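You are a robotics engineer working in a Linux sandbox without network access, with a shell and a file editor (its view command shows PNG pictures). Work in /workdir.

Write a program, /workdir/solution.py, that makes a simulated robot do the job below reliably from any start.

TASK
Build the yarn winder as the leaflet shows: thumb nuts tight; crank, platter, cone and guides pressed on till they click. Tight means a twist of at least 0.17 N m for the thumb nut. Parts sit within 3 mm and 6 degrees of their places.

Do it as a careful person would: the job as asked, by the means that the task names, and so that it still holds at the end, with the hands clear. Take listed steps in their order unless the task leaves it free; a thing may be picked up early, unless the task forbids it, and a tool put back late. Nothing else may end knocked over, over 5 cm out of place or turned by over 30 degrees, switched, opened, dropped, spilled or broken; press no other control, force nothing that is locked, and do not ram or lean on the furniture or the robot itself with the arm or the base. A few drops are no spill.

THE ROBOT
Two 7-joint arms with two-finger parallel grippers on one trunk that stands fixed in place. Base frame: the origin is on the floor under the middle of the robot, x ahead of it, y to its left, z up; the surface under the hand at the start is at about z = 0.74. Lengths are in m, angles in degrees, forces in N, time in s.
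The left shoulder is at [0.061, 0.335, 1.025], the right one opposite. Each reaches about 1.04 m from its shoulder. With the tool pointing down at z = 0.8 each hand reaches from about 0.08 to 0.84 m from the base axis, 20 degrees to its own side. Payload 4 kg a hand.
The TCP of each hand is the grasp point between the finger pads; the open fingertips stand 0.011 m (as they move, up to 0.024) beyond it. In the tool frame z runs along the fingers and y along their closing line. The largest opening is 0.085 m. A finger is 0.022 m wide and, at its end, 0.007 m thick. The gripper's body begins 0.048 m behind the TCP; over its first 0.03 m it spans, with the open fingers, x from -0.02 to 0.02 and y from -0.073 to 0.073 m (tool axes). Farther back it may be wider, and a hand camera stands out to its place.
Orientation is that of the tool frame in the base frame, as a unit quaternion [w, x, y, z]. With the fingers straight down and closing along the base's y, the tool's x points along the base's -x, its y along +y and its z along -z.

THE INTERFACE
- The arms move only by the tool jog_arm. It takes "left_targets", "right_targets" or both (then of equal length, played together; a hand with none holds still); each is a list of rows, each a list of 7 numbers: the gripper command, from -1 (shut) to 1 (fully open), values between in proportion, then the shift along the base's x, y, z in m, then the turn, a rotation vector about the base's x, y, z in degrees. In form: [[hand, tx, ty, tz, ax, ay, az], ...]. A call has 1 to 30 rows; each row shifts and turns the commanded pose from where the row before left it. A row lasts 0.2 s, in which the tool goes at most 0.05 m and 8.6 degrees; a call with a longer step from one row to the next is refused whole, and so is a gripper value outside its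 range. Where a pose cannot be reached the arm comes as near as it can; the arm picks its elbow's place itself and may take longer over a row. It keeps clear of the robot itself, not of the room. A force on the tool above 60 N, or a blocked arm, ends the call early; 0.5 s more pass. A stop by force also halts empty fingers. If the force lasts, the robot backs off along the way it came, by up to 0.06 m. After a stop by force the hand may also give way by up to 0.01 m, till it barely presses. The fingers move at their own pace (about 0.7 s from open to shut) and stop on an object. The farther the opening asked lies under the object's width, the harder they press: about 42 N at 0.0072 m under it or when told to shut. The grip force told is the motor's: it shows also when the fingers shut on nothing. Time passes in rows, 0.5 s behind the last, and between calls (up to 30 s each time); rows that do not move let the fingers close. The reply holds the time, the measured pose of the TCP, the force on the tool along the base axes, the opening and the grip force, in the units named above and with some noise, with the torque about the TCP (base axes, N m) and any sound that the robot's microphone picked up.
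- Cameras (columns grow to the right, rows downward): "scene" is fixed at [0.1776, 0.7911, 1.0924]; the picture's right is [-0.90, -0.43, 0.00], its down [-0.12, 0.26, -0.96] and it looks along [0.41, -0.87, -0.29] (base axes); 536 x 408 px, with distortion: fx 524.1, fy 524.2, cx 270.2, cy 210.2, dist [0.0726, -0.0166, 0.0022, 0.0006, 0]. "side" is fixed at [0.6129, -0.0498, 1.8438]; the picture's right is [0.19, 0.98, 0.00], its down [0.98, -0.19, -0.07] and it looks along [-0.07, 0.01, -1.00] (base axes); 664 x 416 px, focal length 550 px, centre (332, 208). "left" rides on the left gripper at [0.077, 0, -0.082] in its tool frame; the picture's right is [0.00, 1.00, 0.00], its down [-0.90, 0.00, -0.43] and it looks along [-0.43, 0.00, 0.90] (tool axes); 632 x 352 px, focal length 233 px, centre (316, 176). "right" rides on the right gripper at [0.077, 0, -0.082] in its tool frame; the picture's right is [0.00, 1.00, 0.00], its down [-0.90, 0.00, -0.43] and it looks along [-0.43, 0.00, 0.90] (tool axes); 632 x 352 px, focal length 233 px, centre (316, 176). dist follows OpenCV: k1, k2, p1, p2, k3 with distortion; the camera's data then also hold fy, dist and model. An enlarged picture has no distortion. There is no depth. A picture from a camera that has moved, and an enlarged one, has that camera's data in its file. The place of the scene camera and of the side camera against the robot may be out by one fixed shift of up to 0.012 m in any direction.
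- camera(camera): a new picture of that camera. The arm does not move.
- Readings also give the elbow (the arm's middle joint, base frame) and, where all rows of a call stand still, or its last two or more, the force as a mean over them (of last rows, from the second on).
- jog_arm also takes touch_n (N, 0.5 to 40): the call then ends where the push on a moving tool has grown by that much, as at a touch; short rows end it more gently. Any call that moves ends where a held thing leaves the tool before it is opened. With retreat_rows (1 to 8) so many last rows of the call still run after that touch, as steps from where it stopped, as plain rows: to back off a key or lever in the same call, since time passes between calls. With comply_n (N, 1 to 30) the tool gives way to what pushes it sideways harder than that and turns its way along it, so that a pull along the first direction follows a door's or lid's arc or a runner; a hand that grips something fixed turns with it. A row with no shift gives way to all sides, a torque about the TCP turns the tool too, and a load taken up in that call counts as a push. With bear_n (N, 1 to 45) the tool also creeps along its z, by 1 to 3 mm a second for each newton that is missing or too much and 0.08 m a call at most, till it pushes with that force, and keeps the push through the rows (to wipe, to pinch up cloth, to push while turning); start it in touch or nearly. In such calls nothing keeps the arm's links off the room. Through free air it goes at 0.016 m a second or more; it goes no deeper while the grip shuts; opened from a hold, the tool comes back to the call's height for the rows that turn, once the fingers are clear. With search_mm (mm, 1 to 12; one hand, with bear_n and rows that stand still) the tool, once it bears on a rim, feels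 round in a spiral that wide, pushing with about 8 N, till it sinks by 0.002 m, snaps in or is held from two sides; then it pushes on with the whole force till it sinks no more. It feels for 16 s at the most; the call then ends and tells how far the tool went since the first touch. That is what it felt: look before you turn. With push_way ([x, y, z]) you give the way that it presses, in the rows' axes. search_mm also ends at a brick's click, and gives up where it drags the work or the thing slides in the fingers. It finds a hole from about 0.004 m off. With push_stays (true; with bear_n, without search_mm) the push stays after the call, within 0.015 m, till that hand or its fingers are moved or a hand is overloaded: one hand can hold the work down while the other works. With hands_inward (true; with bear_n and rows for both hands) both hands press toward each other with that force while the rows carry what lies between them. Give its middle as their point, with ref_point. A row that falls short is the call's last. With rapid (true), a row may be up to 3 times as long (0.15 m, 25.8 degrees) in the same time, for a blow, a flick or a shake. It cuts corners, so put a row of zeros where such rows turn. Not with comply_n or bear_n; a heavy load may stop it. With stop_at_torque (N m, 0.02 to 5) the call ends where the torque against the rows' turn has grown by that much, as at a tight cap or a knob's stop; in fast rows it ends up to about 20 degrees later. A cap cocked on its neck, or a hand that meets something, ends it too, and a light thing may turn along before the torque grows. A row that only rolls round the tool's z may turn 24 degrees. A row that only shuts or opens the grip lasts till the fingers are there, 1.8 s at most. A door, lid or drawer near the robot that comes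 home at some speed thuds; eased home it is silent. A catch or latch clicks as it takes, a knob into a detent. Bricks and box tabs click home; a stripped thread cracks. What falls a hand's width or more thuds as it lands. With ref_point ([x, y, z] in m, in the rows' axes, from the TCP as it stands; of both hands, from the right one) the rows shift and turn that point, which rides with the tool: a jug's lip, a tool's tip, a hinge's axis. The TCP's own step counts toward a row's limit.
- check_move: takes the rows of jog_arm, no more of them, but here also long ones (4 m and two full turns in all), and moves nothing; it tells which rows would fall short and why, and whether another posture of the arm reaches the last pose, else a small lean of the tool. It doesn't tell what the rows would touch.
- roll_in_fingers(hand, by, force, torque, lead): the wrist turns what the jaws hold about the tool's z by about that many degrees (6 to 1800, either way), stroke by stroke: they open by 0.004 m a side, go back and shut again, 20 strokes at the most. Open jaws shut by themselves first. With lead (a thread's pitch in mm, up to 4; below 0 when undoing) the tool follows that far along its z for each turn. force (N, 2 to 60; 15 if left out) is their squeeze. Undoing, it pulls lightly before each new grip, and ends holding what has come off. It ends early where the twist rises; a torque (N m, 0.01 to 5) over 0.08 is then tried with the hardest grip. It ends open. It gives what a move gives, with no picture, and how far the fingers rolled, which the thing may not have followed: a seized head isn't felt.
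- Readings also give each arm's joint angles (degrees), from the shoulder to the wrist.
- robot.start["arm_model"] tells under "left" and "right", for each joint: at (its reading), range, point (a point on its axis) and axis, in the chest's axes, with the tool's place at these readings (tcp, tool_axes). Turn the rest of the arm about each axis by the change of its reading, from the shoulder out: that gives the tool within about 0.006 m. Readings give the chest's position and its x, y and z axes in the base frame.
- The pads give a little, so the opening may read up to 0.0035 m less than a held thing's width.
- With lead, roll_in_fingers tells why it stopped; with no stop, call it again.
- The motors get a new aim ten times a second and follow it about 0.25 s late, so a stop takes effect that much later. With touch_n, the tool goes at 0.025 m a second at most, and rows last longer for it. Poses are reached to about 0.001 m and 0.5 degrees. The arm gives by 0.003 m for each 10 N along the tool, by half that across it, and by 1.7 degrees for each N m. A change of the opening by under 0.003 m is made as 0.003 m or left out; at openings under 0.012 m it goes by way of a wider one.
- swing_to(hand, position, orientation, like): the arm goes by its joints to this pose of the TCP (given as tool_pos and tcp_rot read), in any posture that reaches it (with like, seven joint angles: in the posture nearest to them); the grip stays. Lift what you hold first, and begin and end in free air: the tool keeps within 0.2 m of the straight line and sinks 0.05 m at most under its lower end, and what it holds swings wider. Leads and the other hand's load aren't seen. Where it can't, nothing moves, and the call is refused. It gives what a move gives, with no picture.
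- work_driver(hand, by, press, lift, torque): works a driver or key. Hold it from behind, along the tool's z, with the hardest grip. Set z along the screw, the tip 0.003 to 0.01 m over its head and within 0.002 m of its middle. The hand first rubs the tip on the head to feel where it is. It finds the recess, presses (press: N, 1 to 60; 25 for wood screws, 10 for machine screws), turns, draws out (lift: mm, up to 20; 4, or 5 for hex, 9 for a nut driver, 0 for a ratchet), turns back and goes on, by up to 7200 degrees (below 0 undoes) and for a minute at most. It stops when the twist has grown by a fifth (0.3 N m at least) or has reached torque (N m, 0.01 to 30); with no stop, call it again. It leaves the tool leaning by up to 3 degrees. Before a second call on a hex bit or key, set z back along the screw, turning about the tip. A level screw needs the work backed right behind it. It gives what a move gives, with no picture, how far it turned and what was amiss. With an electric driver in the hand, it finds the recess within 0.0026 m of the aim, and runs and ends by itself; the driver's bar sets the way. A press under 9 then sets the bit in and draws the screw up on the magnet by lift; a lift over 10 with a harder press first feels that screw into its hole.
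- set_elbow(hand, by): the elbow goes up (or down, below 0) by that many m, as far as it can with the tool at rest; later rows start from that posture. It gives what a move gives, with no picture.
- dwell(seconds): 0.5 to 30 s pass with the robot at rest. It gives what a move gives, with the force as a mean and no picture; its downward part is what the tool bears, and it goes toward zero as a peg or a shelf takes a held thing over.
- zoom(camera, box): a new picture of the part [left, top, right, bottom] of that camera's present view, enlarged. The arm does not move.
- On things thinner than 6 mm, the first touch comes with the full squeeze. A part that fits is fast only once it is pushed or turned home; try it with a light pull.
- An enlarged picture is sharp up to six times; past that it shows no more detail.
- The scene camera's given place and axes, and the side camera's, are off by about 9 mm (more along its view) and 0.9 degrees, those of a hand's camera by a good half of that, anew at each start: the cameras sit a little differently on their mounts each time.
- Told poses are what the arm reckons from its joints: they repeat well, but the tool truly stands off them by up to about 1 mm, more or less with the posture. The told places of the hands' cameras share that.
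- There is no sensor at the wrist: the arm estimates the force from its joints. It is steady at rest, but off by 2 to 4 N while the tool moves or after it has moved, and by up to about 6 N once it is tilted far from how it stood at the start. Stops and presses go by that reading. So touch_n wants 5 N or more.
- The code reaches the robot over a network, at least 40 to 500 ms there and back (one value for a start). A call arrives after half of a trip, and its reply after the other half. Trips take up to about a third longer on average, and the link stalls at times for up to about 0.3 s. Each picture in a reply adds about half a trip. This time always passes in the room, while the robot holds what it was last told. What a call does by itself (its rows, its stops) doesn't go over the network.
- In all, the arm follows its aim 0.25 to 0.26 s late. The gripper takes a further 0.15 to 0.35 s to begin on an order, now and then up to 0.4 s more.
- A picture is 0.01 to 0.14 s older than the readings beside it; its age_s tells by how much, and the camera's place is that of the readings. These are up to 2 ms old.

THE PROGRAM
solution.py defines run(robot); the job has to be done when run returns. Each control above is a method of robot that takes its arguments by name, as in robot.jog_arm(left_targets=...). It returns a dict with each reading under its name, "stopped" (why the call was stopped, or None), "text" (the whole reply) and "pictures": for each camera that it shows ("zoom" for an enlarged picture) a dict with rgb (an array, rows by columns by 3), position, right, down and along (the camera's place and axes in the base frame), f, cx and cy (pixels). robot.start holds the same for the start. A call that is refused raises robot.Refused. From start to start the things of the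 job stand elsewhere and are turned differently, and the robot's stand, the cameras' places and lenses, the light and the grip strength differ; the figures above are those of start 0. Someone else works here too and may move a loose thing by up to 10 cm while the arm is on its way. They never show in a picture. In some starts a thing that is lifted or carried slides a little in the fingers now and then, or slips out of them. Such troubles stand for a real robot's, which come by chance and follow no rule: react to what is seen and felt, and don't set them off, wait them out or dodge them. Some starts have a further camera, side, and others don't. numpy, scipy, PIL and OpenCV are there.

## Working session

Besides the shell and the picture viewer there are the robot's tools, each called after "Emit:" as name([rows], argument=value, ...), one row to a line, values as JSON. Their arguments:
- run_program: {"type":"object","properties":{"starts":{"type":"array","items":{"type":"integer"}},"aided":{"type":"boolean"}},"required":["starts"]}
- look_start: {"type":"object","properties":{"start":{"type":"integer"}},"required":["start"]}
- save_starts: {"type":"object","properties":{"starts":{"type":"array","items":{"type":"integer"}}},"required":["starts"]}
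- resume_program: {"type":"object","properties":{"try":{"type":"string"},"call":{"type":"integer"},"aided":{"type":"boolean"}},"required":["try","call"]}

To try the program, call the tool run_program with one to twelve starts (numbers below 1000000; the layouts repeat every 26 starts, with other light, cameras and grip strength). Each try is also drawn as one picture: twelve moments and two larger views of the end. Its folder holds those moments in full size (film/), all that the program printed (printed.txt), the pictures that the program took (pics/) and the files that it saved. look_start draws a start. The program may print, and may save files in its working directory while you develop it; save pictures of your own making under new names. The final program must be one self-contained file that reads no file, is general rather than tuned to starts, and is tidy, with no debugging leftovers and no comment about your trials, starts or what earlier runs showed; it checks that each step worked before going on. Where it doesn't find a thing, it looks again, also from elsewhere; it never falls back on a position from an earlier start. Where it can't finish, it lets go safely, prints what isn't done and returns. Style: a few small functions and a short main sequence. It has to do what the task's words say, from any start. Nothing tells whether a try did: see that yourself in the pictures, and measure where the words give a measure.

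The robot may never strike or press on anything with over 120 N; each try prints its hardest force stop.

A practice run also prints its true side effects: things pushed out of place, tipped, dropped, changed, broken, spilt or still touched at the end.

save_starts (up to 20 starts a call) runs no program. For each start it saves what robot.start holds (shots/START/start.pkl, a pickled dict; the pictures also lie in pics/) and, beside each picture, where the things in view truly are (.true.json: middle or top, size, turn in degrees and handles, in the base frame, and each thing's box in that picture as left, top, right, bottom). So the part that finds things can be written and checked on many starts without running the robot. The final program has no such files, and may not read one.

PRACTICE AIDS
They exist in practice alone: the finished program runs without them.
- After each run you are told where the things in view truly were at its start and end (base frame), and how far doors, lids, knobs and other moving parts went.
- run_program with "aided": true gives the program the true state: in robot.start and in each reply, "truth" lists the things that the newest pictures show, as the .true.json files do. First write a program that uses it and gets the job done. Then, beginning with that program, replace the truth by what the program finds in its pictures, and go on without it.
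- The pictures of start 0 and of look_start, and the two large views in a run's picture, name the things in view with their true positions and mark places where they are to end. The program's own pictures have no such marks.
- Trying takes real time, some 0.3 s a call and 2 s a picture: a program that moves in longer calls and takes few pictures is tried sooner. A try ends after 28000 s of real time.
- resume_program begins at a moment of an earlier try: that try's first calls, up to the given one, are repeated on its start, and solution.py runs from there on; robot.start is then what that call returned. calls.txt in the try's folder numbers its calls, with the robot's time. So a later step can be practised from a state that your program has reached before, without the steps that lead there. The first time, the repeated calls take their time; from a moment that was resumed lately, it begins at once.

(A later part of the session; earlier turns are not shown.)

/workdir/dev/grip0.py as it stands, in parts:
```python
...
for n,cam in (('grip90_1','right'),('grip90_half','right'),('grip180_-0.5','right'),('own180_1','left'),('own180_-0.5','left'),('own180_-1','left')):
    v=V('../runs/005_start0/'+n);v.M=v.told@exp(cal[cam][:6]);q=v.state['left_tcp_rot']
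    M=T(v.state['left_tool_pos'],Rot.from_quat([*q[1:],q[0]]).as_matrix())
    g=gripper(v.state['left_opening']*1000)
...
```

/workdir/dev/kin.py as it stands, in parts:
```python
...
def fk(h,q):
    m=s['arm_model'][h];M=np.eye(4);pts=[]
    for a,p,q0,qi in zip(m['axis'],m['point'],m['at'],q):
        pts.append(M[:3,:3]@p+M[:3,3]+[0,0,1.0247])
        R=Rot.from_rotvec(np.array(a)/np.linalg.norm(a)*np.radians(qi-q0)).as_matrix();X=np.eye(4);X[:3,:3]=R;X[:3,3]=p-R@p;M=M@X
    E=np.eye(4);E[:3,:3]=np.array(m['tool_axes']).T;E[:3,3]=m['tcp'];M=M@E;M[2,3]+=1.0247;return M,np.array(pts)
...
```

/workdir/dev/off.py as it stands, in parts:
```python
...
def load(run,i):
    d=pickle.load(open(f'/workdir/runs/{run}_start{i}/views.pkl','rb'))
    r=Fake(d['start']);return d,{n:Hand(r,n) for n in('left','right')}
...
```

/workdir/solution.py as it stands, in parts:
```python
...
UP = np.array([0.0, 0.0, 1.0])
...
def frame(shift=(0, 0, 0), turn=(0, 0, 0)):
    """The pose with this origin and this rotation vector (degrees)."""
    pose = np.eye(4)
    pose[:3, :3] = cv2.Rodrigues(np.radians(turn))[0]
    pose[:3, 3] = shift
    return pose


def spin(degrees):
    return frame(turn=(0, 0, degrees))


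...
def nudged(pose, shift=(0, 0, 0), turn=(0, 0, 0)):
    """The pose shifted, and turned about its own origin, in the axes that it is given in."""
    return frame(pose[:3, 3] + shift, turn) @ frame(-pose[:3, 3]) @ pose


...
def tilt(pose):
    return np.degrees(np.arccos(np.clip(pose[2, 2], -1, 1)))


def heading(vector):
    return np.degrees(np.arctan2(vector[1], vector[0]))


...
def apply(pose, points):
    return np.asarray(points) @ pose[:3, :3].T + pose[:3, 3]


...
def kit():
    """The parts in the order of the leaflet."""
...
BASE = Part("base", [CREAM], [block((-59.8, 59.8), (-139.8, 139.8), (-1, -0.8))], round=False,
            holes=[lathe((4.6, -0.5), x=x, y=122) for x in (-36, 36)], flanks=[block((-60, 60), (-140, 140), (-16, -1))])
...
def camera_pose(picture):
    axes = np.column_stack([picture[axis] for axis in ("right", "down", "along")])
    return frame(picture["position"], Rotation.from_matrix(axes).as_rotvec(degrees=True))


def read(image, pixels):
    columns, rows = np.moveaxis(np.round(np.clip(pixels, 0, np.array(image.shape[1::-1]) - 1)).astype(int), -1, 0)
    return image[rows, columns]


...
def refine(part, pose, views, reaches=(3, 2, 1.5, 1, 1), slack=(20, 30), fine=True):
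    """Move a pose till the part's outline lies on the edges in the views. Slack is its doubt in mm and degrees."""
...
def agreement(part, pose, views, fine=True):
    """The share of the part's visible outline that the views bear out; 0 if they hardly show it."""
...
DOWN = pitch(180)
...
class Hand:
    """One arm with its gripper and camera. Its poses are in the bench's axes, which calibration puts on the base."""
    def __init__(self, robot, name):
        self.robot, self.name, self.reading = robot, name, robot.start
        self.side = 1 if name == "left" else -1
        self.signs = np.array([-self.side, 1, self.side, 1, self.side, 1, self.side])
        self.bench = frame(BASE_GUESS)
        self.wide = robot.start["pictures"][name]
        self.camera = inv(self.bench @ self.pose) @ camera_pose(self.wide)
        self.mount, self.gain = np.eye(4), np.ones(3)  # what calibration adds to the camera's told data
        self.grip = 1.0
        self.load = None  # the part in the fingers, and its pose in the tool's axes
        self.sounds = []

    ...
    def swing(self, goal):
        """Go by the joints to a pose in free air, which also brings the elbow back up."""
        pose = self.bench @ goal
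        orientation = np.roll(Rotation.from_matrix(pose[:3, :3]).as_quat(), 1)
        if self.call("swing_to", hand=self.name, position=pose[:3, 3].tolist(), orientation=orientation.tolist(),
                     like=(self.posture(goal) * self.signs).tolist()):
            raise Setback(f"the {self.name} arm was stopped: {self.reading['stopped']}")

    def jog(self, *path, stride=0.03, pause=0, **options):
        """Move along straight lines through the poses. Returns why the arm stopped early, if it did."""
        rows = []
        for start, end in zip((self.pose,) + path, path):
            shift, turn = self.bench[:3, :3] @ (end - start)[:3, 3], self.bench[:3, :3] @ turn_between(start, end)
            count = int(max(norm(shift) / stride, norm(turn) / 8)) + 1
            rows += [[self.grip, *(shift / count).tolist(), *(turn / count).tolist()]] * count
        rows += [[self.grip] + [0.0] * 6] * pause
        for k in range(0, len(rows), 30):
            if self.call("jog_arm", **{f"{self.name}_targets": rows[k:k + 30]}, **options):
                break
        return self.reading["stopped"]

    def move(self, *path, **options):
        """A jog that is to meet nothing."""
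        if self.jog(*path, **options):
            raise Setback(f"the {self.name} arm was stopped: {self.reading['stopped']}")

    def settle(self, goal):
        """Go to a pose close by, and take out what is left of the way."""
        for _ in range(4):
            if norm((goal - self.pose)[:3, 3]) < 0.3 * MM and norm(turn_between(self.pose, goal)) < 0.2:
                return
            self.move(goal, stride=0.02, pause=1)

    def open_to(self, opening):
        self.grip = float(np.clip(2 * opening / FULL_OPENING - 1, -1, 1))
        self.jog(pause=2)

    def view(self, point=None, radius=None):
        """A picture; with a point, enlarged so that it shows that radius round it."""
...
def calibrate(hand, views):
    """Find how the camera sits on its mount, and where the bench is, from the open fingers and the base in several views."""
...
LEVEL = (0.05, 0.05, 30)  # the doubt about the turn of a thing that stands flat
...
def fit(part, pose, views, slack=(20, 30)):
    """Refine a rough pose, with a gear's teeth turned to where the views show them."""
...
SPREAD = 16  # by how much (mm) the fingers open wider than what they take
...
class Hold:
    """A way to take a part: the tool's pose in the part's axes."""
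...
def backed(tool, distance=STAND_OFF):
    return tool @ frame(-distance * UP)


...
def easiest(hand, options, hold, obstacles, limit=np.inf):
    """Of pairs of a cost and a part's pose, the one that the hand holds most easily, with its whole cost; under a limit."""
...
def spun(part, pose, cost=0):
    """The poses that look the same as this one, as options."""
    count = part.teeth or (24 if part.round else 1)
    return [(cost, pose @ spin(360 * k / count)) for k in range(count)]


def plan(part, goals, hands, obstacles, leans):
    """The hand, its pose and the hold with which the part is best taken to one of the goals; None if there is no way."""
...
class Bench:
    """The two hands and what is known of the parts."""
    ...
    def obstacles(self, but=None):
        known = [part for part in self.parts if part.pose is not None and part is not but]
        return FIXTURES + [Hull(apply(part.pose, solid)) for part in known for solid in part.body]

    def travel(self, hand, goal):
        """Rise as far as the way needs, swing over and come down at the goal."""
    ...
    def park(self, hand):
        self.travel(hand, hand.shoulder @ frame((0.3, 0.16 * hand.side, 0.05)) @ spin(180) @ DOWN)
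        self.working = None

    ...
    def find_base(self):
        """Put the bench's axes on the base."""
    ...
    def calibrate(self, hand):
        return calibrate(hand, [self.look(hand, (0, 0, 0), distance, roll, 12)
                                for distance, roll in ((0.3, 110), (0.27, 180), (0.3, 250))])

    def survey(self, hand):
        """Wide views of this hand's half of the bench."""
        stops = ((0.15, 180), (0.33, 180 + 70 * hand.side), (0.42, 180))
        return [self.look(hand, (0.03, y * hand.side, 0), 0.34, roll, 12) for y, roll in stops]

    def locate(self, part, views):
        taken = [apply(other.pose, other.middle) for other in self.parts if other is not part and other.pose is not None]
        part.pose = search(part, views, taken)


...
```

```bash
cd /workdir && cat > dev/harness.py <<'E'


# ================= development harness (not part of the final program)
import pickle, time, base64, traceback
KNOWN = ('time', 'left_', 'right_', 'chest')
class Logged:
    def __init__(s, robot, n=0):
        s.robot, s.start, s.Refused, s.n, s.b = robot, robot.start, robot.Refused, n, None
        s.f = open('log.txt', 'w'); s.pics = {}; s.truth = None
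    def log(s, *a):
        print(*a, file=s.f, flush=True)
    def __getattr__(s, name):
        def call(**k):
            s.n += 1
            hn = k.get('hand') or k.get('camera') or ('left' if 'left_targets' in k else 'right' if 'right_targets' in k else None)
            hn = hn or (s.b.working.name if s.b and s.b.working else 'left')
            desc = {a: (np.round(v, 2).tolist() if isinstance(v, (list, float)) else v) for a, v in k.items() if 'targets' not in a and a not in ('hand', 'camera', 'position', 'orientation', 'like')}
            rows = k.get(hn + '_targets')
            if rows: t = np.sum(rows, 0); desc['rows'] = f'{len(rows)} g{rows[-1][0]:.2f} {np.round(t[1:4]*1e3,1).tolist()} {np.round(t[4:],1).tolist()}'
            try: r = getattr(s.robot, name)(**k)
            except s.Refused as e:
                s.log(s.n, name, hn, desc, 'REFUSED', e); raise
            s.truth = r.get('truth', s.truth)
            if name in ('camera', 'zoom'):
                s.pics[s.n] = list(r['pictures'].values())[0]; s.log(s.n, name, hn[0]); return r
            h = [h for h in s.b.hands if h.name == hn][0]
            p = inv(h.bench) @ frame(r[hn + '_tool_pos'], Rotation.from_quat(np.roll(r[hn + '_tcp_rot'], -1)).as_rotvec(degrees=True))
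            extra = [l for l in r['text'].split('\n') if not l.startswith(KNOWN) and l.strip()]
            keys = {a: v for a, v in r.items() if not a.startswith(KNOWN) and a not in ('text', 'pictures', 'stopped', 'truth')}
            s.log(s.n, f"{r['time']:.0f}s", name, hn[0], ' '.join(f'{a}={v}' for a, v in desc.items()), '->', np.round(p[:3, 3] * 1e3, 1).tolist(), f't{tilt(p@DOWN):.1f} h{heading(p[:,1]):.1f}',
                  'F', np.round(r[hn + '_ft_force'], 1).tolist(), 'T', np.round(r[hn + '_torque'], 2).tolist(), f"o{r[hn+'_opening']*1e3:.1f} g{r[hn+'_gripper_force']:.0f}", r['stopped'] or '', keys or '', ' | '.join(extra) if VERBOSE else '')
            return r
        return call
VERBOSE = True
def fmt(p):
    return 'None' if p is None else f"{np.round(p[:3,3]*1e3,1).tolist()} z{np.round(np.degrees(np.arcsin(np.clip(p[:2,2],-1,1))),1).tolist()} t{tilt(p):.1f} h{heading(p[:,0]):.1f}"
def state(b):
    H = [dict({k: v for k, v in h.__dict__.items() if k not in ('robot', 'wide', 'load', 'reading')}, reading={k: v for k, v in h.reading.items() if k not in ('pictures', 'text', 'truth', 'arm_model')},
              wide=dict(h.wide, rgb=h.wide['rgb'].shape), load=h.load and (b.parts.index(h.load[0]),) + tuple(h.load[1:])) for h in b.hands]
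    return dict(H=H, P=[(p.pose, p.seated, p.seat) for p in b.parts], W=b.working and b.hands.index(b.working), n=getattr(b.hands[0].robot, 'n', 0))
def restore(robot, S):
    b = Bench.__new__(Bench); b.parts = kit(); b.hands = []
    for p, (pose, seated, seat) in zip(b.parts, S['P']):
        p.pose, p.seated = pose, seated
        if seated or p.teeth: p.seat = seat
    for d in S['H']:
        h = Hand.__new__(Hand); h.__dict__.update(d); h.robot = robot
        h.wide = dict(d['wide'], rgb=np.zeros(d['wide']['rgb'], np.uint8)); h.load = d['load'] and (b.parts[d['load'][0]],) + tuple(d['load'][1:])
        b.hands.append(h)
    b.working = None if S['W'] is None else b.hands[S['W']]
    return b
STATES = {}
def checkpoint(b, name):
    R = b.hands[0].robot
    STATES[name] = pickle.loads(pickle.dumps(state(b))); R.log('== checkpoint', name, R.n)
    pickle.dump(STATES, open('states.pkl', 'wb'))
EMBED = None
LOG = None
def note(*a):
    if LOG: LOG.log('   #', *[fmt(x) if isinstance(x, np.ndarray) and x.shape == (4, 4) else np.round(x, 2) if isinstance(x, (float, np.ndarray, np.floating)) else x for x in a])
def harness(robot, body):
    global LOG
    S = EMBED and pickle.loads(base64.b64decode(EMBED))
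    LOG = R = Logged(robot, S['n'] if S else 0)
    R.b = b = restore(R, S) if S else Bench(R)
    try: body(b)
    except Exception as e:
        R.log(traceback.format_exc()); print('FAILED', repr(e))
    finally:
        checkpoint(b, 'end')
        pickle.dump(R.pics, open('pics.pkl', 'wb'))
E
cat > dev/mk.py <<'E'
"""mk.py experiment.py [run_dir checkpoint]: build solution.py with the harness"""
import sys,glob,pickle,base64,py_compile
s=''.join(open(f).read() for f in sorted(glob.glob('/workdir/src/*.py')))+open('/workdir/dev/harness.py').read()
if len(sys.argv)>2:
    S=pickle.load(open(f'/workdir/runs/{sys.argv[2]}/states.pkl','rb'))[sys.argv[3]]
    s+=f'EMBED={base64.b64encode(pickle.dumps(S))!r}\n';print('resume at call',S['n'])
s+=open(sys.argv[1]).read()
open('/workdir/solution.py','w').write(s);py_compile.compile('/workdir/solution.py',doraise=True)
E
cat > dev/e1.py <<'E'
def body(b):
    b.park(b.hands[1]);b.find_base();V=[]
    for h in b.hands:
        V+=b.calibrate(h)+b.survey(h)
    for p in b.parts: b.locate(p,V);note(p.name,p.pose)
    checkpoint(b,'surveyed')
    for part in b.parts[:3]:
        hand,tool,hold=plan(part,spun(part,part.seat),b.hands,b.obstacles(part),range(-90,91,10))
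        b.travel(hand,backed(tool)); hand.call('dwell',seconds=0.5)
        start=tool@inv(hold.pose)
        v=hand.view(apply(start,part.middle),part.radius+0.012)
        pose=fit(part,start,[v],(5,LEVEL if tilt(start)<5 else 10))
        note('close',start,pose,agreement(part,pose,[v]))
        part.pose=pose
        tool=nudged(tool,(pose-start)[:3,3])
        hand.open_to(hold.width+SPREAD)
        hand.move(backed(tool,0.02)); hand.settle(backed(tool,0.02))
        hand.jog(tool,stride=0.003,touch_n=8)
        hand.view(apply(pose,part.middle),part.radius+0.008)
        hand.open_to(0)
        held=inv(hand.pose)@pose
        hand.view(apply(pose,part.middle),part.radius+0.008)
        hand.move(nudged(hand.pose,0.05*UP),stride=0.015,pause=2)
        v=hand.view(apply(hand.pose@held,part.middle),part.radius+0.008)
        p2=fit(part,hand.pose@held,[v],(3,5))
        note('held',held,inv(hand.pose)@p2,agreement(part,p2,[v]))
        held=inv(hand.pose)@p2; hand.load=(part,held)
        checkpoint(b,'held '+part.name)
        if part is not b.parts[0]:
            idler=b.parts[0]; phi=heading((part.seat-idler.pose)[:,3])
            part.seat=frame(part.seat[:3,3])@spin(phi+180-(180-idler.teeth*(phi-heading(idler.pose[:,0])))/part.teeth)
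        cost,goal=easiest(hand,spun(part,part.seat),Hold(0,inv(held),hold.width),b.obstacles(part))
        note('goal',cost,goal)
        hover=nudged(goal@inv(held),(part.lead_in+0.008)*UP)
        b.travel(hand,nudged(hover,0.03*UP)); hand.move(hover,stride=0.01); hand.settle(hover)
        v=hand.view(apply(hand.pose@held,part.middle),part.radius+0.008)
        p2=fit(part,hand.pose@held,[v],(3,5))
        note('held',held,inv(hand.pose)@p2,agreement(part,p2,[v]))
        w=hand.view(); base=refine(BASE,np.eye(4),[w],slack=(2,0.3)); note('base',base,agreement(BASE,base,[w]))
        checkpoint(b,'hover '+part.name)
        held=inv(hand.pose)@p2
        tool=frame(apply(base,goal[:3,3])-goal[:3,3])@goal@inv(held)
        hand.settle(nudged(tool,(part.lead_in+0.004)*UP))
        hand.jog(nudged(tool,-0.002*UP),stride=0.0015,touch_n=8)
        note('short by',(hand.pose-tool)[:3,3]*1e3)
        hand.view(apply(hand.pose@held,part.middle),part.radius+0.008)
        hand.open_to(hold.width+SPREAD); hand.load=None
        hand.move(backed(hand.pose)); hand.open_to(85)
        v=hand.view(apply(goal,part.middle),part.radius+0.012)
        part.pose=fit(part,goal,[v],(3,LEVEL)); note('placed',part.pose,agreement(part,part.pose,[v]))
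        checkpoint(b,'placed '+part.name)
def run(robot): harness(robot,body)
E
python3 dev/mk.py dev/e1.py
```

```text
(no output)
```

Emit:
run_program(starts=[1,3])

```text
start 1: the program ran to its end; ended at 261 s after 146 calls; force stops 0; side effects: none; picture: runs/009_start1/film.png
truly, at the start (base frame, m): large gear middle [0.498, -0.298, 0.775], turned 48.0 degrees; idler gear middle [0.725, 0.109, 0.76], turned 112.0 degrees; small gear middle [0.507, 0.109, 0.775], turned -102.0 degrees; gear plate middle [0.723, -0.098, 0.765], turned -90.0 degrees; thumb nut middle [0.603, 0.174, 0.757], turned 166.0 degrees; yarn guide middle [0.683, 0.285, 0.803], turned -90.0 degrees; thumb nut middle [0.644, -0.42, 0.757], turned -155.0 degrees; yarn guide middle [0.683, -0.465, 0.803], turned -90.0 degrees; crank middle [0.562, -0.389, 0.761], turned -174.0 degrees; platter middle [0.458, 0.008, 0.759], turned 156.0 degrees; winding cone middle [0.715, -0.27, 0.768], turned 67.0 degrees; winder base middle [0.588, -0.09, 0.779], turned -90.0 degrees; yarn winder board middle [0.623, -0.09, 0.753], turned -90.0 degrees
truly, at the end (base frame, m): large gear middle [0.619, -0.156, 0.802], turned 77.0 degrees; idler gear middle [0.596, -0.103, 0.789], turned 79.0 degrees; small gear middle [0.588, -0.053, 0.793], turned -125.0 degrees; gear plate middle [0.723, -0.098, 0.765], turned -90.0 degrees; thumb nut middle [0.603, 0.174, 0.757], turned 166.0 degrees; yarn guide middle [0.683, 0.285, 0.803], turned -90.0 degrees; thumb nut middle [0.644, -0.42, 0.757], turned -155.0 degrees; yarn guide middle [0.683, -0.465, 0.803], turned -90.0 degrees; crank middle [0.562, -0.389, 0.761], turned -174.0 degrees; platter middle [0.458,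 0.008, 0.759], turned 156.0 degrees; winding cone middle [0.707, -0.267, 0.767], turned 151.0 degrees; winder base middle [0.588, -0.09, 0.779], turned -90.0 degrees; yarn winder board middle [0.623, -0.09, 0.753], turned -90.0 degrees; yarn winder leaflet middle [0.87, -0.09, 0.873], turned -90.0 degrees

start 3: the program ran to its end; ended at 234 s after 135 calls; force stops 0; side effects: none; picture: runs/009_start3/film.png
truly, at the start (base frame, m): large gear middle [0.476, -0.159, 0.775], turned -151.0 degrees; idler gear middle [0.755, 0.371, 0.76], turned -121.0 degrees; small gear middle [0.486, 0.038, 0.775], turned -171.0 degrees; gear plate middle [0.723, 0.052, 0.765], turned -90.0 degrees; thumb nut middle [0.639, 0.372, 0.757], turned 59.0 degrees; yarn guide middle [0.683, 0.435, 0.803], turned -90.0 degrees; thumb nut middle [0.62, -0.307, 0.757], turned 25.0 degrees; yarn guide middle [0.683, -0.315, 0.803], turned -90.0 degrees; crank middle [0.545, -0.311, 0.761], turned 126.0 degrees; platter middle [0.46, 0.207, 0.759], turned -9.0 degrees; winding cone middle [0.688, -0.123, 0.768], turned -173.0 degrees; pink tray middle [0.558, -0.495, 0.751], turned 0.0 degrees; winder base middle [0.588, 0.06, 0.779], turned -90.0 degrees; yarn winder board middle [0.623, 0.06, 0.753], turned -90.0 degrees; yarn winder leaflet middle [0.872, 0.087, 0.873], turned -90.0 degrees
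truly, at the end (base frame, m): large gear middle [0.601, -0.012, 0.806], turned -135.0 degrees; idler gear middle [0.588, 0.057, 0.778], turned -167.0 degrees; small gear middle [0.588, 0.097, 0.793], turned 179.0 degrees; gear plate middle [0.723, 0.052, 0.765], turned -90.0 degrees; thumb nut middle [0.639, 0.372, 0.757], turned 59.0 degrees; yarn guide middle [0.683, 0.435, 0.803], turned -90.0 degrees; thumb nut middle [0.62, -0.307, 0.757], turned 25.0 degrees; yarn guide middle [0.683, -0.315, 0.803], turned -90.0 degrees; crank middle [0.545, -0.311, 0.761], turned 126.0 degrees; platter middle [0.46, 0.207, 0.759], turned -9.0 degrees; winding cone middle [0.687, -0.115, 0.767], turned 103.0 degrees; winder base middle [0.588, 0.06, 0.779], turned -90.0 degrees; yarn winder board middle [0.623, 0.06, 0.753], turned -90.0 degrees; yarn winder leaflet middle [0.872, 0.087, 0.873], turned -90.0 degrees; pincushion middle [0.328, -0.7, 0.757], turned -90.0 degrees; pink tray middle [0.558, -0.495, 0.751], turned 0.0 degrees
```

```bash
cd /workdir && sed -n '40,400p' runs/009_start1/log.txt | cut -c1-260
```

```text
40 91s dwell r seconds=0.5 -> [-6.1, -408.5, 243.0] t11.9 h-108.1 F [-2.6, 1.8, 0.7] T [-0.06, -0.3, -0.06] o85.2 g0   
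41 camera r
   # idler gear [137.3, 198.8, -15.2] z[0.0, 0.0] t0.0 h-3.9
   # small gear [-81.1, 199.3, -16.5] z[-0.0, 0.0] t0.0 h-11.4
   # large gear [-90.2, -208.6, -16.4] z[-0.0, -0.0] t0.0 h2.4
   # gear plate [135.0, -8.0, -4.3] z[0.0, -0.0] t0.0 h-0.0
   # left thumb nut [55.9, -330.4, -16.3] z[-0.0, -0.0] t0.0 h-5.3
   # right thumb nut [15.1, 263.5, -15.0] z[-0.0, 0.0] t0.0 h7.6
   # crank [-1.7, -322.4, -3.8] z[-6.0, 83.8] t91.2 h-173.9
   # platter [-130.8, 98.2, -26.1] z[-0.0, 0.0] t0.0 h7.8
   # winding cone [109.0, -221.5, 4.2] z[23.3, 66.4] t92.9 h-59.4
   # far yarn guide [95.3, 374.7, -15.9] z[-0.0, -0.0] t0.0 h8.6
   # near yarn guide [94.9, -375.5, -16.1] z[-0.0, 0.0] t0.0 h-5.4
== checkpoint surveyed 41
42 121s swing_to r  -> [-229.1, -399.1, 309.7] t0.2 h-90.4 F [-0.5, 1.0, 1.2] T [0.08, -0.15, -0.06] o85.2 g0   
43 126s swing_to l  -> [137.3, 198.6, 71.1] t0.2 h-119.7 F [-1.0, 0.0, -0.2] T [0.02, -0.08, -0.01] o85.2 g0   
44 127s dwell l seconds=0.5 -> [137.4, 198.8, 71.6] t0.2 h-119.6 F [-1.1, 0.4, 0.2] T [-0.06, -0.12, -0.06] o85.2 g0   
45 zoom l
   # close [137.3, 198.8, -15.2] z[0.0, 0.0] t0.0 h150.4 [137.0, 198.6, -16.6] z[-0.0, 0.0] t0.0 h150.4 0.93
46 129s jog_arm l rows=2 g-0.13 [0.0, 0.0, 0.0] [0.0, 0.0, 0.0] -> [137.3, 198.9, 71.6] t0.2 h-119.6 F [-1.1, 0.5, -0.1] T [-0.06, -0.14, -0.06] o36.7 g0  {"left joints allow a turn about the tool's z of": [170.0, -190.0]} left joints allow a turn about the to
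47 130s jog_arm l rows=2 g-0.13 [-0.4, -0.2, -31.5] [-0.1, -0.2, -0.0] -> [137.0, 198.8, 39.3] t0.1 h-119.7 F [0.5, 0.0, 0.1] T [0.01, 0.07, -0.02] o36.7 g0  {"left joints allow a turn about the tool's z of": [170.0, -200.0]} left joints allow a turn about the
48 132s jog_arm l rows=2 g-0.13 [-0.1, -0.1, 0.8] [-0.0, -0.1, 0.1] -> [136.7, 198.2, 41.2] t0.1 h-119.7 F [0.2, 0.4, 0.4] T [-0.06, 0.01, -0.02] o36.7 g0  {"left joints allow a turn about the tool's z of": [170.0, -200.0]} left joints allow a turn about the t
49 133s jog_arm l rows=2 g-0.13 [0.2, 0.5, -1.1] [-0.1, 0.0, 0.1] -> [137.1, 199.1, 40.1] t0.5 h-119.6 F [-0.3, -0.3, 0.6] T [0.03, -0.09, -0.03] o36.7 g0  {"left joints allow a turn about the tool's z of": [170.0, -200.0]} left joints allow a turn about the t
50 134s jog_arm l rows=2 g-0.13 [-0.2, -0.4, 0.0] [0.3, 0.4, -0.0] -> [137.1, 199.0, 39.9] t0.1 h-119.6 F [-0.4, 0.0, 0.2] T [-0.14, -0.03, -0.08] o36.7 g0  {"left joints allow a turn about the tool's z of": [170.0, -200.0]} left joints allow a turn about the 
51 135s jog_arm l rows=2 g-0.13 [-0.2, -0.3, 0.2] [-0.1, 0.0, -0.0] -> [136.5, 198.3, 40.2] t0.1 h-119.6 F [-0.7, -0.3, 0.7] T [-0.08, -0.16, -0.02] o36.7 g0  {"left joints allow a turn about the tool's z of": [170.0, -200.0]} left joints allow a turn about th
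52 137s jog_arm l touch_n=8 rows=7 g-0.13 [0.4, 0.4, -20.1] [-0.1, 0.0, -0.0] -> [137.1, 199.3, 19.4] t0.0 h-119.5 F [0.7, -0.8, -0.1] T [0.13, 0.07, -0.09] o36.7 g0  {"left joints allow a turn about the tool's z of": [170.0, -200.0]} left joints allow a turn 
53 zoom l
54 140s jog_arm l rows=2 g-1.00 [0.0, 0.0, 0.0] [0.0, 0.0, 0.0] -> [136.9, 198.8, 20.1] t0.1 h-119.6 F [1.0, -0.6, -0.2] T [0.09, 0.12, -0.11] o20.7 g38  {"left joints allow a turn about the tool's z of": [170.0, -200.0]} left joints allow a turn about the too
55 zoom l
56 142s jog_arm l rows=6 g-1.00 [0.0, 0.0, 50.0] [0.0, 0.0, 0.0] -> [136.8, 199.5, 69.9] t0.1 h-119.6 F [0.0, 1.1, -1.5] T [-0.24, -0.01, -0.12] o20.7 g38  {"left joints allow a turn about the tool's z of": [170.0, -190.0]} left joints allow a turn about the t
57 zoom l
   # held [0.1, 0.2, 36.7] z[-0.1, -0.1] t179.9 h-180.0 [0.2, -0.1, 36.6] z[-0.2, -0.3] t179.7 h-180.0 1.0
== checkpoint held idler gear 57
   # goal 0.26 [0.0, -2.5, 2.0] z[0.0, 0.0] t0.0 h102.9
58 145s swing_to l  -> [-0.6, -2.5, 94.6] t0.3 h-167.0 F [-0.1, 0.5, -0.3] T [-0.09, 0.09, 0.0] o20.7 g38   
59 147s jog_arm l rows=4 g-1.00 [0.4, 0.0, -30.1] [-0.0, 0.0, -0.1] -> [-0.2, -2.8, 63.8] t0.3 h-166.9 F [0.1, 0.4, -0.1] T [-0.04, 0.04, -0.04] o20.7 g38  {"left joints allow a turn about the tool's z of": [150.0, -230.0]} left joints allow a turn about the t
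60 148s jog_arm l rows=2 g-1.00 [-0.0, 0.3, 0.7] [-0.0, 0.0, -0.2] -> [1.1, -2.3, 65.5] t0.2 h-167.4 F [-0.4, 0.6, -0.1] T [-0.03, -0.09, -0.05] o20.7 g38  {"left joints allow a turn about the tool's z of": [150.0, -230.0]} left joints allow a turn about the t
61 149s jog_arm l rows=2 g-1.00 [-1.3, -0.2, -1.0] [0.1, -0.1, 0.3] -> [-0.7, -2.7, 64.7] t0.2 h-166.9 F [-0.7, 0.2, -0.8] T [-0.02, -0.21, 0.01] o20.7 g38  {"left joints allow a turn about the tool's z of": [150.0, -230.0]} left joints allow a turn about the 
62 150s jog_arm l rows=2 g-1.00 [0.5, 0.2, -0.2] [0.1, -0.1, -0.2] -> [-0.8, -2.6, 64.5] t0.2 h-166.9 F [-0.6, 0.3, -0.7] T [-0.02, -0.21, 0.02] o20.7 g38  {"left joints allow a turn about the tool's z of": [150.0, -230.0]} left joints allow a turn about the t
63 151s jog_arm l rows=2 g-1.00 [0.6, 0.1, 0.0] [0.1, -0.1, -0.2] -> [0.2, -1.7, 64.4] t0.2 h-167.4 F [-1.3, 0.5, -0.5] T [-0.02, -0.23, 0.06] o20.7 g38  {"left joints allow a turn about the tool's z of": [150.0, -230.0]} left joints allow a turn about the too
64 zoom l
   # held [0.2, -0.1, 36.6] z[-0.2, -0.3] t179.7 h-180.0 [-6.0, -0.7, 45.4] z[0.5, 0.9] t179.0 h-166.8 0.45
65 camera l
   # base [0.4, 0.1, -0.1] z[-0.0, -0.1] t0.1 h0.0 1.0
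== checkpoint hover idler gear 65
66 154s jog_arm l rows=3 g-1.00 [2.7, -5.7, 4.9] [-1.0, 0.8, 13.5] -> [2.7, -7.9, 68.9] t0.7 h-153.9 F [-0.4, -0.4, -0.2] T [0.12, -0.08, -0.16] o20.7 g38  {"left joints allow a turn about the tool's z of": [160.0, -220.0]} left joints allow a turn about the t
67 155s jog_arm l rows=2 g-1.00 [0.2, 0.5, 0.4] [-0.4, 0.0, -0.0] -> [2.7, -7.8, 69.3] t0.9 h-153.9 F [0.0, 0.2, -0.7] T [0.06, -0.09, -0.09] o20.7 g38  {"left joints allow a turn about the tool's z of": [160.0, -220.0]} left joints allow a turn about the tool
68 156s jog_arm l rows=2 g-1.00 [0.2, 0.4, 0.0] [0.0, 0.4, -0.0] -> [2.8, -6.4, 68.8] t1.3 h-153.9 F [0.2, -0.1, -0.1] T [-0.06, -0.05, -0.04] o20.7 g38  {"left joints allow a turn about the tool's z of": [160.0, -220.0]} left joints allow a turn about the too
69 157s jog_arm l rows=2 g-1.00 [0.1, -1.0, 0.5] [0.0, -0.4, 0.0] -> [2.7, -7.6, 70.2] t1.4 h-153.9 F [0.3, -0.1, -0.5] T [-0.02, 0.04, 0.01] o20.7 g38  {"left joints allow a turn about the tool's z of": [160.0, -220.0]} left joints allow a turn about the tool
70 161s jog_arm l touch_n=8 rows=17 g-1.00 [0.2, 0.2, -24.9] [0.4, 0.0, 0.0] -> [3.3, -8.0, 56.6] t0.7 h-153.9 F [0.3, 0.6, 0.1] T [0.0, 0.04, -0.05] o20.7 g37 stopped in row 14 (left hand): the force on the tool changed by as much as was asked; the commanded 
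   # short by [ 0.42 -0.62  9.3 ]
71 zoom l
72 163s jog_arm l rows=2 g-0.13 [0.0, 0.0, 0.0] [0.0, 0.0, 0.0] -> [3.4, -8.1, 56.5] t0.7 h-153.9 F [0.5, 0.5, -0.1] T [-0.01, 0.04, -0.05] o36.7 g0  {"left joints allow a turn about the tool's z of": [160.0, -220.0]} left joints allow a turn about the tool's 
73 164s jog_arm l rows=2 g-0.13 [0.3, 0.5, 50.0] [0.0, 0.0, 0.0] -> [3.5, -7.2, 106.8] t0.7 h-153.9 F [0.1, 0.5, 0.1] T [-0.08, 0.01, -0.19] o36.7 g0  {"left joints allow a turn about the tool's z of": [160.0, -210.0]} left joints allow a turn about the tool's
74 166s jog_arm l rows=2 g1.00 [0.0, 0.0, 0.0] [0.0, 0.0, 0.0] -> [3.5, -7.3, 106.8] t0.7 h-153.9 F [0.3, 0.5, -0.1] T [-0.08, 0.03, -0.19] o85.2 g0  {"left joints allow a turn about the tool's z of": [160.0, -210.0]} left joints allow a turn about the tool's 
75 zoom l
   # placed [0.5, -7.4, -5.0] z[0.0, 0.0] t0.0 h108.8 0.28
== checkpoint placed idler gear 75
76 171s swing_to l  -> [-227.8, 580.5, 308.9] t0.2 h-90.2 F [-0.6, 0.2, -0.3] T [0.02, -0.11, -0.05] o85.2 g0   
77 175s swing_to r  -> [-81.6, 199.5, 82.6] t0.3 h-41.4 F [-0.2, -0.2, 0.0] T [-0.03, -0.04, -0.2] o85.2 g0   
78 177s dwell r seconds=0.5 -> [-81.4, 199.1, 83.1] t0.3 h-41.4 F [-0.2, -0.2, 0.2] T [-0.03, -0.05, -0.19] o85.2 g0   
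79 zoom r
   # close [-81.1, 199.3, -16.5] z[-0.0, 0.0] t0.0 h-131.4 [-81.2, 198.9, -16.5] z[-0.0, 0.0] t0.0 h-131.6 0.94
80 179s jog_arm r rows=2 g-0.29 [0.0, 0.0, 0.0] [0.0, 0.0, 0.0] -> [-81.3, 199.1, 83.0] t0.3 h-41.5 F [-0.2, -0.2, 0.2] T [-0.02, -0.02, -0.18] o29.9 g0  {"right joints allow a turn about the tool's z of": [200.0, -190.0]} right joints allow a turn about the t
81 180s jog_arm r rows=1 g-0.29 [0.0, -0.3, -29.7] [0.2, 0.2, 0.1] -> [-81.2, 199.0, 53.3] t0.3 h-41.4 F [-0.8, 0.5, -1.5] T [0.18, -0.29, 0.03] o29.9 g0  {"right joints allow a turn about the tool's z of": [210.0, -200.0]} right joints allow a turn about the 
82 181s jog_arm r rows=2 g-0.29 [-0.1, -0.2, -0.0] [-0.1, -0.3, -0.0] -> [-81.0, 199.0, 53.8] t0.2 h-41.4 F [-0.3, 0.6, -0.4] T [0.28, -0.2, 0.01] o29.9 g0  {"right joints allow a turn about the tool's z of": [210.0, -200.0]} right joints allow a turn about th
83 182s jog_arm r rows=2 g-0.29 [-0.3, -0.2, -0.5] [0.1, 0.2, -0.0] -> [-81.8, 198.4, 53.0] t0.2 h-41.4 F [-1.6, 0.9, -0.4] T [0.24, -0.35, -0.11] o29.9 g0  {"right joints allow a turn about the tool's z of": [210.0, -200.0]} right joints allow a turn about th
84 184s jog_arm r rows=2 g-0.29 [0.5, 0.4, 0.3] [0.1, 0.2, -0.0] -> [-81.4, 198.9, 53.2] t0.3 h-41.4 F [-0.4, 1.7, -0.9] T [0.06, -0.14, -0.12] o29.9 g0  {"right joints allow a turn about the tool's z of": [210.0, -200.0]} right joints allow a turn about the t
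85 185s jog_arm r rows=2 g-0.29 [0.1, -0.1, 0.1] [-0.2, -0.2, -0.0] -> [-81.3, 198.9, 53.4] t0.3 h-41.4 F [-0.3, 1.7, -0.9] T [0.08, -0.16, -0.12] o29.9 g0  {"right joints allow a turn about the tool's z of": [210.0, -200.0]} right joints allow a turn about th
86 187s jog_arm r touch_n=8 rows=7 g-0.29 [0.0, -0.1, -20.1] [-0.2, -0.2, -0.0] -> [-81.1, 198.4, 33.1] t0.3 h-41.4 F [0.7, -0.1, 0.2] T [0.06, -0.11, 0.13] o29.9 g0  {"right joints allow a turn about the tool's z of": [210.0, -200.0]} right joints allow a tur
87 zoom r
88 189s jog_arm r rows=2 g-1.00 [0.0, 0.0, 0.0] [0.0, 0.0, 0.0] -> [-80.9, 198.6, 32.7] t0.3 h-41.4 F [0.6, 0.6, 0.4] T [-0.01, -0.19, 0.15] o13.9 g38  {"right joints allow a turn about the tool's z of": [210.0, -200.0]} right joints allow a turn about the too
89 zoom r
90 191s jog_arm r rows=6 g-1.00 [0.0, 0.0, 50.0] [0.0, 0.0, 0.0] -> [-81.0, 198.4, 83.1] t0.3 h-41.4 F [0.4, 0.2, 0.3] T [-0.04, 0.01, 0.05] o13.9 g38  {"right joints allow a turn about the tool's z of": [200.0, -190.0]} right joints allow a turn about the too
91 zoom r
   # held [-0.1, -0.7, 49.2] z[-0.0, 0.2] t179.8 h-179.7 [-0.6, -0.6, 49.4] z[-0.8, 0.2] t179.2 h-179.7 1.0
== checkpoint held small gear 91
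   # goal 0.09 [0.0, 37.0, 2.0] z[0.0, 0.0] t0.0 h-155.4
92 193s jog_arm r rows=2 g-1.00 [0.0, 0.0, 30.0] [0.0, 0.0, 0.0] -> [-80.7, 198.9, 112.9] t0.3 h-41.4 F [-0.2, 1.6, -1.2] T [-0.19, 0.0, 0.02] o13.9 g38  {"right joints allow a turn about the tool's z of": [200.0, -190.0]} right joints allow a turn about the t
93 195s swing_to r  -> [1.1, 36.4, 113.4] t0.9 h-65.2 F [1.8, 2.5, -1.2] T [-0.19, 0.21, -0.05] o13.9 g38   
94 196s jog_arm r rows=1 g-1.00 [0.3, 0.7, -6.0] [0.2, 0.1, 0.0] -> [2.0, 37.6, 106.5] t1.0 h-65.1 F [-0.1, 0.9, 0.2] T [0.02, -0.04, 0.18] o13.9 g38  {"right joints allow a turn about the tool's z of": [200.0, -200.0]} right joints allow a turn about the tool
95 197s jog_arm r rows=3 g-1.00 [-0.6, -0.5, -29.1] [0.2, -0.0, -0.1] -> [1.0, 37.2, 77.6] t0.7 h-65.1 F [0.4, 0.4, 0.1] T [0.11, 0.15, 0.05] o13.9 g38  {"right joints allow a turn about the tool's z of": [200.0, -210.0]} right joints allow a turn about the to
96 198s jog_arm r rows=2 g-1.00 [0.4, -0.1, -0.2] [-0.4, -0.1, -0.1] -> [1.0, 37.3, 78.0] t0.6 h-65.1 F [0.2, 0.3, 0.0] T [0.16, 0.1, 0.04] o13.9 g38  {"right joints allow a turn about the tool's z of": [200.0, -210.0]} right joints allow a turn about the tool
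97 200s jog_arm r rows=2 g-1.00 [0.4, -0.2, -0.6] [-0.4, 0.1, -0.1] -> [2.1, 36.7, 76.8] t1.1 h-65.1 F [0.4, 2.2, 0.1] T [-0.34, 0.1, 0.06] o13.9 g38  {"right joints allow a turn about the tool's z of": [200.0, -210.0]} right joints allow a turn about the tool
98 201s jog_arm r rows=2 g-1.00 [-0.7, 0.4, 0.6] [0.4, 0.0, -0.1] -> [1.4, 37.3, 77.9] t1.1 h-65.7 F [0.7, 1.1, -1.6] T [-0.1, 0.07, 0.04] o13.9 g38  {"right joints allow a turn about the tool's z of": [200.0, -210.0]} right joints allow a turn about the tool'
99 202s jog_arm r rows=2 g-1.00 [-0.0, -0.2, -0.5] [0.4, 0.0, 0.5] -> [0.9, 36.8, 77.4] t0.7 h-65.1 F [1.6, 1.9, -1.4] T [-0.23, 0.23, -0.03] o13.9 g38  {"right joints allow a turn about the tool's z of": [200.0, -210.0]} right joints allow a turn about the to
100 zoom r
   # held [-0.6, -0.6, 49.4] z[-0.8, 0.2] t179.2 h-179.7 [-0.7, -0.4, 49.6] z[-0.7, 0.3] t179.2 h-179.6 0.93
101 camera r
   # base [-0.6, -0.1, -0.1] z[-0.1, 0.0] t0.1 h-0.0 0.93
== checkpoint hover small gear 101
102 204s jog_arm r rows=2 g-1.00 [-0.2, 0.5, -4.0] [-0.3, -0.1, -0.0] -> [0.5, 37.6, 73.1] t0.7 h-65.1 F [2.4, 1.6, 1.0] T [-0.02, 0.33, -0.17] o13.9 g38  {"right joints allow a turn about the tool's z of": [200.0, -210.0]} right joints allow a turn about the 
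103 205s jog_arm r rows=2 g-1.00 [0.2, -0.3, 0.3] [-0.3, -0.1, -0.0] -> [1.3, 37.2, 73.1] t0.6 h-65.1 F [1.8, 2.3, 0.3] T [-0.12, 0.12, -0.03] o13.9 g38  {"right joints allow a turn about the tool's z of": [200.0, -210.0]} right joints allow a turn about the t
104 206s jog_arm r rows=2 g-1.00 [-0.6, 0.1, 0.3] [-0.1, 0.3, -0.0] -> [0.4, 37.6, 73.5] t1.1 h-65.1 F [1.2, 2.3, 0.2] T [-0.15, 0.12, -0.1] o13.9 g38  {"right joints allow a turn about the tool's z of": [200.0, -210.0]} right joints allow a turn about the too
105 208s jog_arm r rows=2 g-1.00 [0.3, -0.3, -0.1] [0.4, -0.1, -0.0] -> [1.0, 37.6, 74.0] t0.7 h-65.1 F [1.2, 2.8, 0.6] T [-0.22, 0.15, 0.01] o13.9 g38  {"right joints allow a turn about the tool's z of": [200.0, -210.0]} right joints allow a turn about the to
106 212s jog_arm r touch_n=8 rows=17 g-1.00 [-0.3, -0.3, -24.6] [-0.2, -0.1, -0.0] -> [0.8, 37.2, 50.8] t0.9 h-65.1 F [-1.8, 0.6, 2.3] T [-0.04, -0.18, -0.03] o13.9 g38  {"right joints allow a turn about the tool's z of": [200.0, -210.0]} right joints allow a 
   # short by [ 0.08 -0.14 -0.65]
107 zoom r
108 214s jog_arm r rows=2 g-0.29 [0.0, 0.0, 0.0] [0.0, 0.0, 0.0] -> [0.8, 37.1, 49.8] t0.9 h-65.1 F [-1.5, 0.4, 1.0] T [0.05, -0.28, 0.01] o30.4 g0  {"right joints allow a turn about the tool's z of": [200.0, -210.0]} right joints allow a turn about the tool's
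109 215s jog_arm r rows=2 g-0.29 [0.6, 0.4, 50.0] [0.0, 0.0, 0.0] -> [1.1, 37.6, 100.3] t0.8 h-65.1 F [0.4, 1.2, -0.7] T [-0.22, -0.05, -0.12] o30.4 g0  {"right joints allow a turn about the tool's z of": [200.0, -210.0]} right joints allow a turn about the to
110 217s jog_arm r rows=2 g1.00 [0.0, 0.0, 0.0] [0.0, 0.0, 0.0] -> [1.3, 37.7, 100.1] t0.8 h-65.1 F [0.3, 1.3, -0.3] T [-0.24, -0.03, -0.12] o85.2 g0  {"right joints allow a turn about the tool's z of": [200.0, -210.0]} right joints allow a turn about the tool
111 zoom r
   # placed [-0.4, 36.7, 1.5] z[-0.0, 0.0] t0.0 h-155.2 0.96
== checkpoint placed small gear 111
112 220s swing_to r  -> [-90.1, -208.5, 83.2] t0.2 h-87.4 F [0.7, 2.1, -0.1] T [-0.17, 0.02, -0.06] o85.2 g0   
113 222s dwell r seconds=0.5 -> [-90.1, -208.5, 83.1] t0.3 h-87.3 F [0.7, 2.2, -0.2] T [-0.15, 0.01, -0.06] o85.2 g0   
114 zoom r
   # close [-90.2, -208.6, -16.4] z[-0.0, -0.0] t0.0 h-177.6 [-91.1, -208.3, -16.4] z[-0.0, -0.0] t0.0 h-177.4 0.95
115 224s jog_arm r rows=2 g-0.29 [0.0, 0.0, 0.0] [0.0, 0.0, 0.0] -> [-90.1, -208.4, 83.2] t0.3 h-87.3 F [0.7, 2.2, -0.2] T [-0.16, 0.02, -0.05] o29.6 g0  {"right joints allow a turn about the tool's z of": [230.0, -230.0]} right joints allow a turn about the t
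116 225s jog_arm r rows=1 g-0.29 [-1.1, 0.0, -29.8] [-0.2, -0.1, -0.3] -> [-91.2, -208.7, 52.9] t0.3 h-87.9 F [0.4, 1.7, -0.3] T [-0.18, -0.06, -0.11] o29.6 g0  {"right joints allow a turn about the tool's z of": [230.0, -230.0]} right joints allow a turn abou
117 226s jog_arm r rows=2 g-0.29 [0.0, 0.4, 0.5] [0.2, 0.2, 0.3] -> [-91.1, -208.3, 54.4] t0.3 h-87.3 F [0.0, 0.8, 0.2] T [-0.08, -0.08, -0.09] o29.6 g0  {"right joints allow a turn about the tool's z of": [230.0, -230.0]} right joints allow a turn about the t
118 228s jog_arm r rows=2 g-0.29 [-0.1, 0.0, -1.0] [-0.2, -0.1, -0.3] -> [-91.1, -208.1, 53.5] t0.4 h-88.0 F [0.1, 0.8, 1.6] T [-0.04, 0.04, -0.01] o29.6 g0  {"right joints allow a turn about the tool's z of": [230.0, -230.0]} right joints allow a turn about t
119 229s jog_arm r rows=2 g-0.29 [-0.1, -0.2, -0.1] [0.2, 0.3, 0.4] -> [-90.9, -208.3, 52.5] t0.3 h-87.3 F [0.8, 0.7, 1.4] T [0.1, 0.1, -0.14] o29.6 g0  {"right joints allow a turn about the tool's z of": [230.0, -230.0]} right joints allow a turn about the to
120 230s jog_arm r rows=2 g-0.29 [-0.3, -0.1, 0.9] [-0.2, -0.1, -0.3] -> [-91.4, -208.6, 53.5] t0.4 h-87.7 F [0.4, -0.2, 0.8] T [0.23, 0.04, -0.11] o29.6 g0  {"right joints allow a turn about the tool's z of": [230.0, -230.0]} right joints allow a turn about t
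121 232s jog_arm r touch_n=8 rows=7 g-0.29 [0.2, 0.3, -20.1] [0.1, -0.3, 0.2] -> [-91.4, -208.6, 33.6] t0.3 h-87.7 F [0.1, 0.4, 2.2] T [0.19, 0.0, -0.03] o29.6 g0  {"right joints allow a turn about the tool's z of": [230.0, -230.0]} right joints allow a turn a
122 zoom r
123 234s jog_arm r rows=2 g-1.00 [0.0, 0.0, 0.0] [0.0, 0.0, 0.0] -> [-91.3, -208.5, 33.8] t0.3 h-87.7 F [-0.1, 1.0, 2.2] T [0.17, -0.02, -0.01] o13.6 g38  {"right joints allow a turn about the tool's z of": [230.0, -230.0]} right joints allow a turn about the 
124 zoom r
125 237s jog_arm r rows=6 g-1.00 [0.0, 0.0, 50.0] [0.0, 0.0, 0.0] -> [-92.3, -208.5, 83.2] t0.3 h-87.7 F [0.4, 3.1, -1.1] T [-0.25, -0.09, -0.2] o13.6 g38  {"right joints allow a turn about the tool's z of": [230.0, -240.0]} right joints allow a turn about the
126 zoom r
   # held [-0.2, -0.2, 50.2] z[0.3, 0.0] t179.7 h179.7 [0.2, -0.1, 49.9] z[-0.2, -0.1] t179.8 h179.6 0.97
== checkpoint held large gear 126
   # goal 0.02 [0.0, -60.0, 2.0] z[0.0, 0.0] t0.0 h-154.3
127 238s jog_arm r rows=2 g-1.00 [0.0, 0.0, 30.0] [0.0, 0.0, 0.0] -> [-91.7, -208.4, 114.3] t0.5 h-87.7 F [1.2, 0.4, -0.3] T [0.07, -0.06, -0.09] o13.6 g38  {"right joints allow a turn about the tool's z of": [230.0, -240.0]} right joints allow a turn about th
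128 241s swing_to r  -> [0.4, -59.8, 113.0] t0.3 h-64.7 F [0.4, 2.3, 0.5] T [-0.43, -0.03, -0.02] o13.6 g38   
129 242s jog_arm r rows=1 g-1.00 [-0.4, -0.4, -5.1] [0.2, 0.1, -0.0] -> [-0.6, -60.4, 108.1] t0.5 h-64.8 F [-0.4, 0.7, -0.1] T [-0.11, -0.09, 0.08] o13.6 g38  {"right joints allow a turn about the tool's z of": [220.0, -200.0]} right joints allow a turn about 
130 243s jog_arm r rows=4 g-1.00 [0.6, 0.2, -30.2] [-0.1, -0.3, 0.1] -> [-0.3, -60.8, 77.6] t0.1 h-64.8 F [0.5, -0.1, 0.9] T [0.0, -0.03, -0.05] o13.6 g38  {"right joints allow a turn about the tool's z of": [220.0, -210.0]} right joints allow a turn about the
131 244s jog_arm r rows=2 g-1.00 [0.3, 0.6, 0.3] [-0.0, 0.3, 0.1] -> [1.1, -60.4, 77.8] t0.4 h-64.8 F [0.4, -0.9, -0.6] T [-0.07, -0.06, 0.05] o13.6 g37  {"right joints allow a turn about the tool's z of": [220.0, -210.0]} right joints allow a turn about the t
132 246s jog_arm r rows=2 g-1.00 [-1.1, 0.2, 0.1] [-0.3, -0.1, 0.1] -> [-1.0, -59.4, 78.4] t0.4 h-64.5 F [-0.5, -1.8, 0.1] T [0.17, -0.09, 0.07] o13.6 g37  {"right joints allow a turn about the tool's z of": [220.0, -210.0]} right joints allow a turn about the
133 247s jog_arm r rows=2 g-1.00 [1.0, -0.8, -0.5] [0.4, 0.2, -0.3] -> [0.3, -60.2, 77.5] t0.5 h-64.5 F [-1.3, -0.6, 0.2] T [0.04, -0.15, 0.12] o13.6 g38  {"right joints allow a turn about the tool's z of": [220.0, -210.0]} right joints allow a turn about the 
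134 248s jog_arm r rows=2 g-1.00 [-0.3, 0.0, 0.4] [-0.0, -0.3, -0.3] -> [0.2, -59.9, 78.3] t0.5 h-65.0 F [-0.3, 0.3, -1.1] T [0.02, -0.22, -0.04] o13.6 g38  {"right joints allow a turn about the tool's z of": [220.0, -210.0]} right joints allow a turn about th
135 zoom r
   # held [0.2, -0.1, 49.9] z[-0.2, -0.1] t179.8 h179.6 [-5.0, -0.1, 56.9] z[-2.0, -0.0] t178.0 h-179.7 0.41
136 camera r
   # base [-0.5, 0.1, -0.0] z[-0.1, -0.0] t0.1 h-0.0 0.96
== checkpoint hover large gear 136
137 250s jog_arm r rows=2 g-1.00 [5.6, 2.9, 2.4] [-0.9, 1.4, 0.9] -> [6.1, -58.3, 80.7] t1.5 h-64.3 F [0.1, -0.8, 0.1] T [-0.02, -0.21, 0.0] o13.6 g38  {"right joints allow a turn about the tool's z of": [220.0, -200.0]} right joints allow a turn about the too
138 251s jog_arm r rows=2 g-1.00 [-0.3, 1.3, -0.0] [-0.4, 0.4, 0.2] -> [6.4, -57.2, 81.3] t2.2 h-63.9 F [1.3, -1.2, 0.8] T [-0.02, -0.17, 0.03] o13.6 g38  {"right joints allow a turn about the tool's z of": [220.0, -200.0]} right joints allow a turn about the 
139 252s jog_arm r rows=2 g-1.00 [-0.6, 0.2, -0.6] [0.5, 0.2, -0.2] -> [6.0, -57.5, 81.0] t1.8 h-64.4 F [1.5, -3.0, 2.0] T [-0.09, -0.16, 0.02] o13.6 g38  {"right joints allow a turn about the tool's z of": [220.0, -200.0]} right joints allow a turn about the 
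140 254s jog_arm r rows=2 g-1.00 [-0.2, 0.5, -0.3] [-0.2, 0.1, 0.3] -> [6.2, -57.0, 81.3] t2.3 h-63.9 F [1.2, -2.1, 1.9] T [0.04, -0.17, 0.02] o13.6 g38  {"right joints allow a turn about the tool's z of": [220.0, -200.0]} right joints allow a turn about the t
141 255s jog_arm r touch_n=8 rows=17 g-1.00 [-0.4, -0.0, -24.6] [0.3, -0.1, -0.2] -> [6.5, -57.8, 78.9] t2.2 h-64.1 F [0.8, -0.8, 1.4] T [0.11, 0.09, 0.08] o13.6 g38 stopped in row 5 (right hand): the force on the tool changed by as much as was asked; the comm
   # short by [ 0.72 -0.76 20.24]
142 zoom r
143 257s jog_arm r rows=2 g-0.29 [0.0, 0.0, 0.0] [0.0, 0.0, 0.0] -> [6.6, -57.8, 78.9] t2.2 h-64.1 F [0.6, 1.0, 0.8] T [0.1, 0.09, 0.08] o30.4 g0  {"right joints allow a turn about the tool's z of": [220.0, -200.0]} right joints allow a turn about the tool's z
144 259s jog_arm r rows=2 g-0.29 [1.8, 0.8, 50.0] [0.0, 0.0, 0.0] -> [8.1, -56.5, 128.9] t2.2 h-64.1 F [0.2, 0.4, -0.6] T [-0.04, -0.11, 0.1] o30.4 g0  {"right joints allow a turn about the tool's z of": [210.0, -200.0]} right joints allow a turn about the too
145 260s jog_arm r rows=2 g1.00 [0.0, 0.0, 0.0] [0.0, 0.0, 0.0] -> [8.2, -57.2, 128.8] t2.2 h-64.1 F [0.2, 0.4, -0.2] T [-0.02, -0.08, 0.08] o84.8 g0  {"right joints allow a turn about the tool's z of": [210.0, -200.0]} right joints allow a turn about the tool
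146 zoom r
   # placed [0.5, -60.2, 1.8] z[-0.0, -0.0] t0.0 h-154.2 0.14
== checkpoint placed large gear 146
== checkpoint end 146
```

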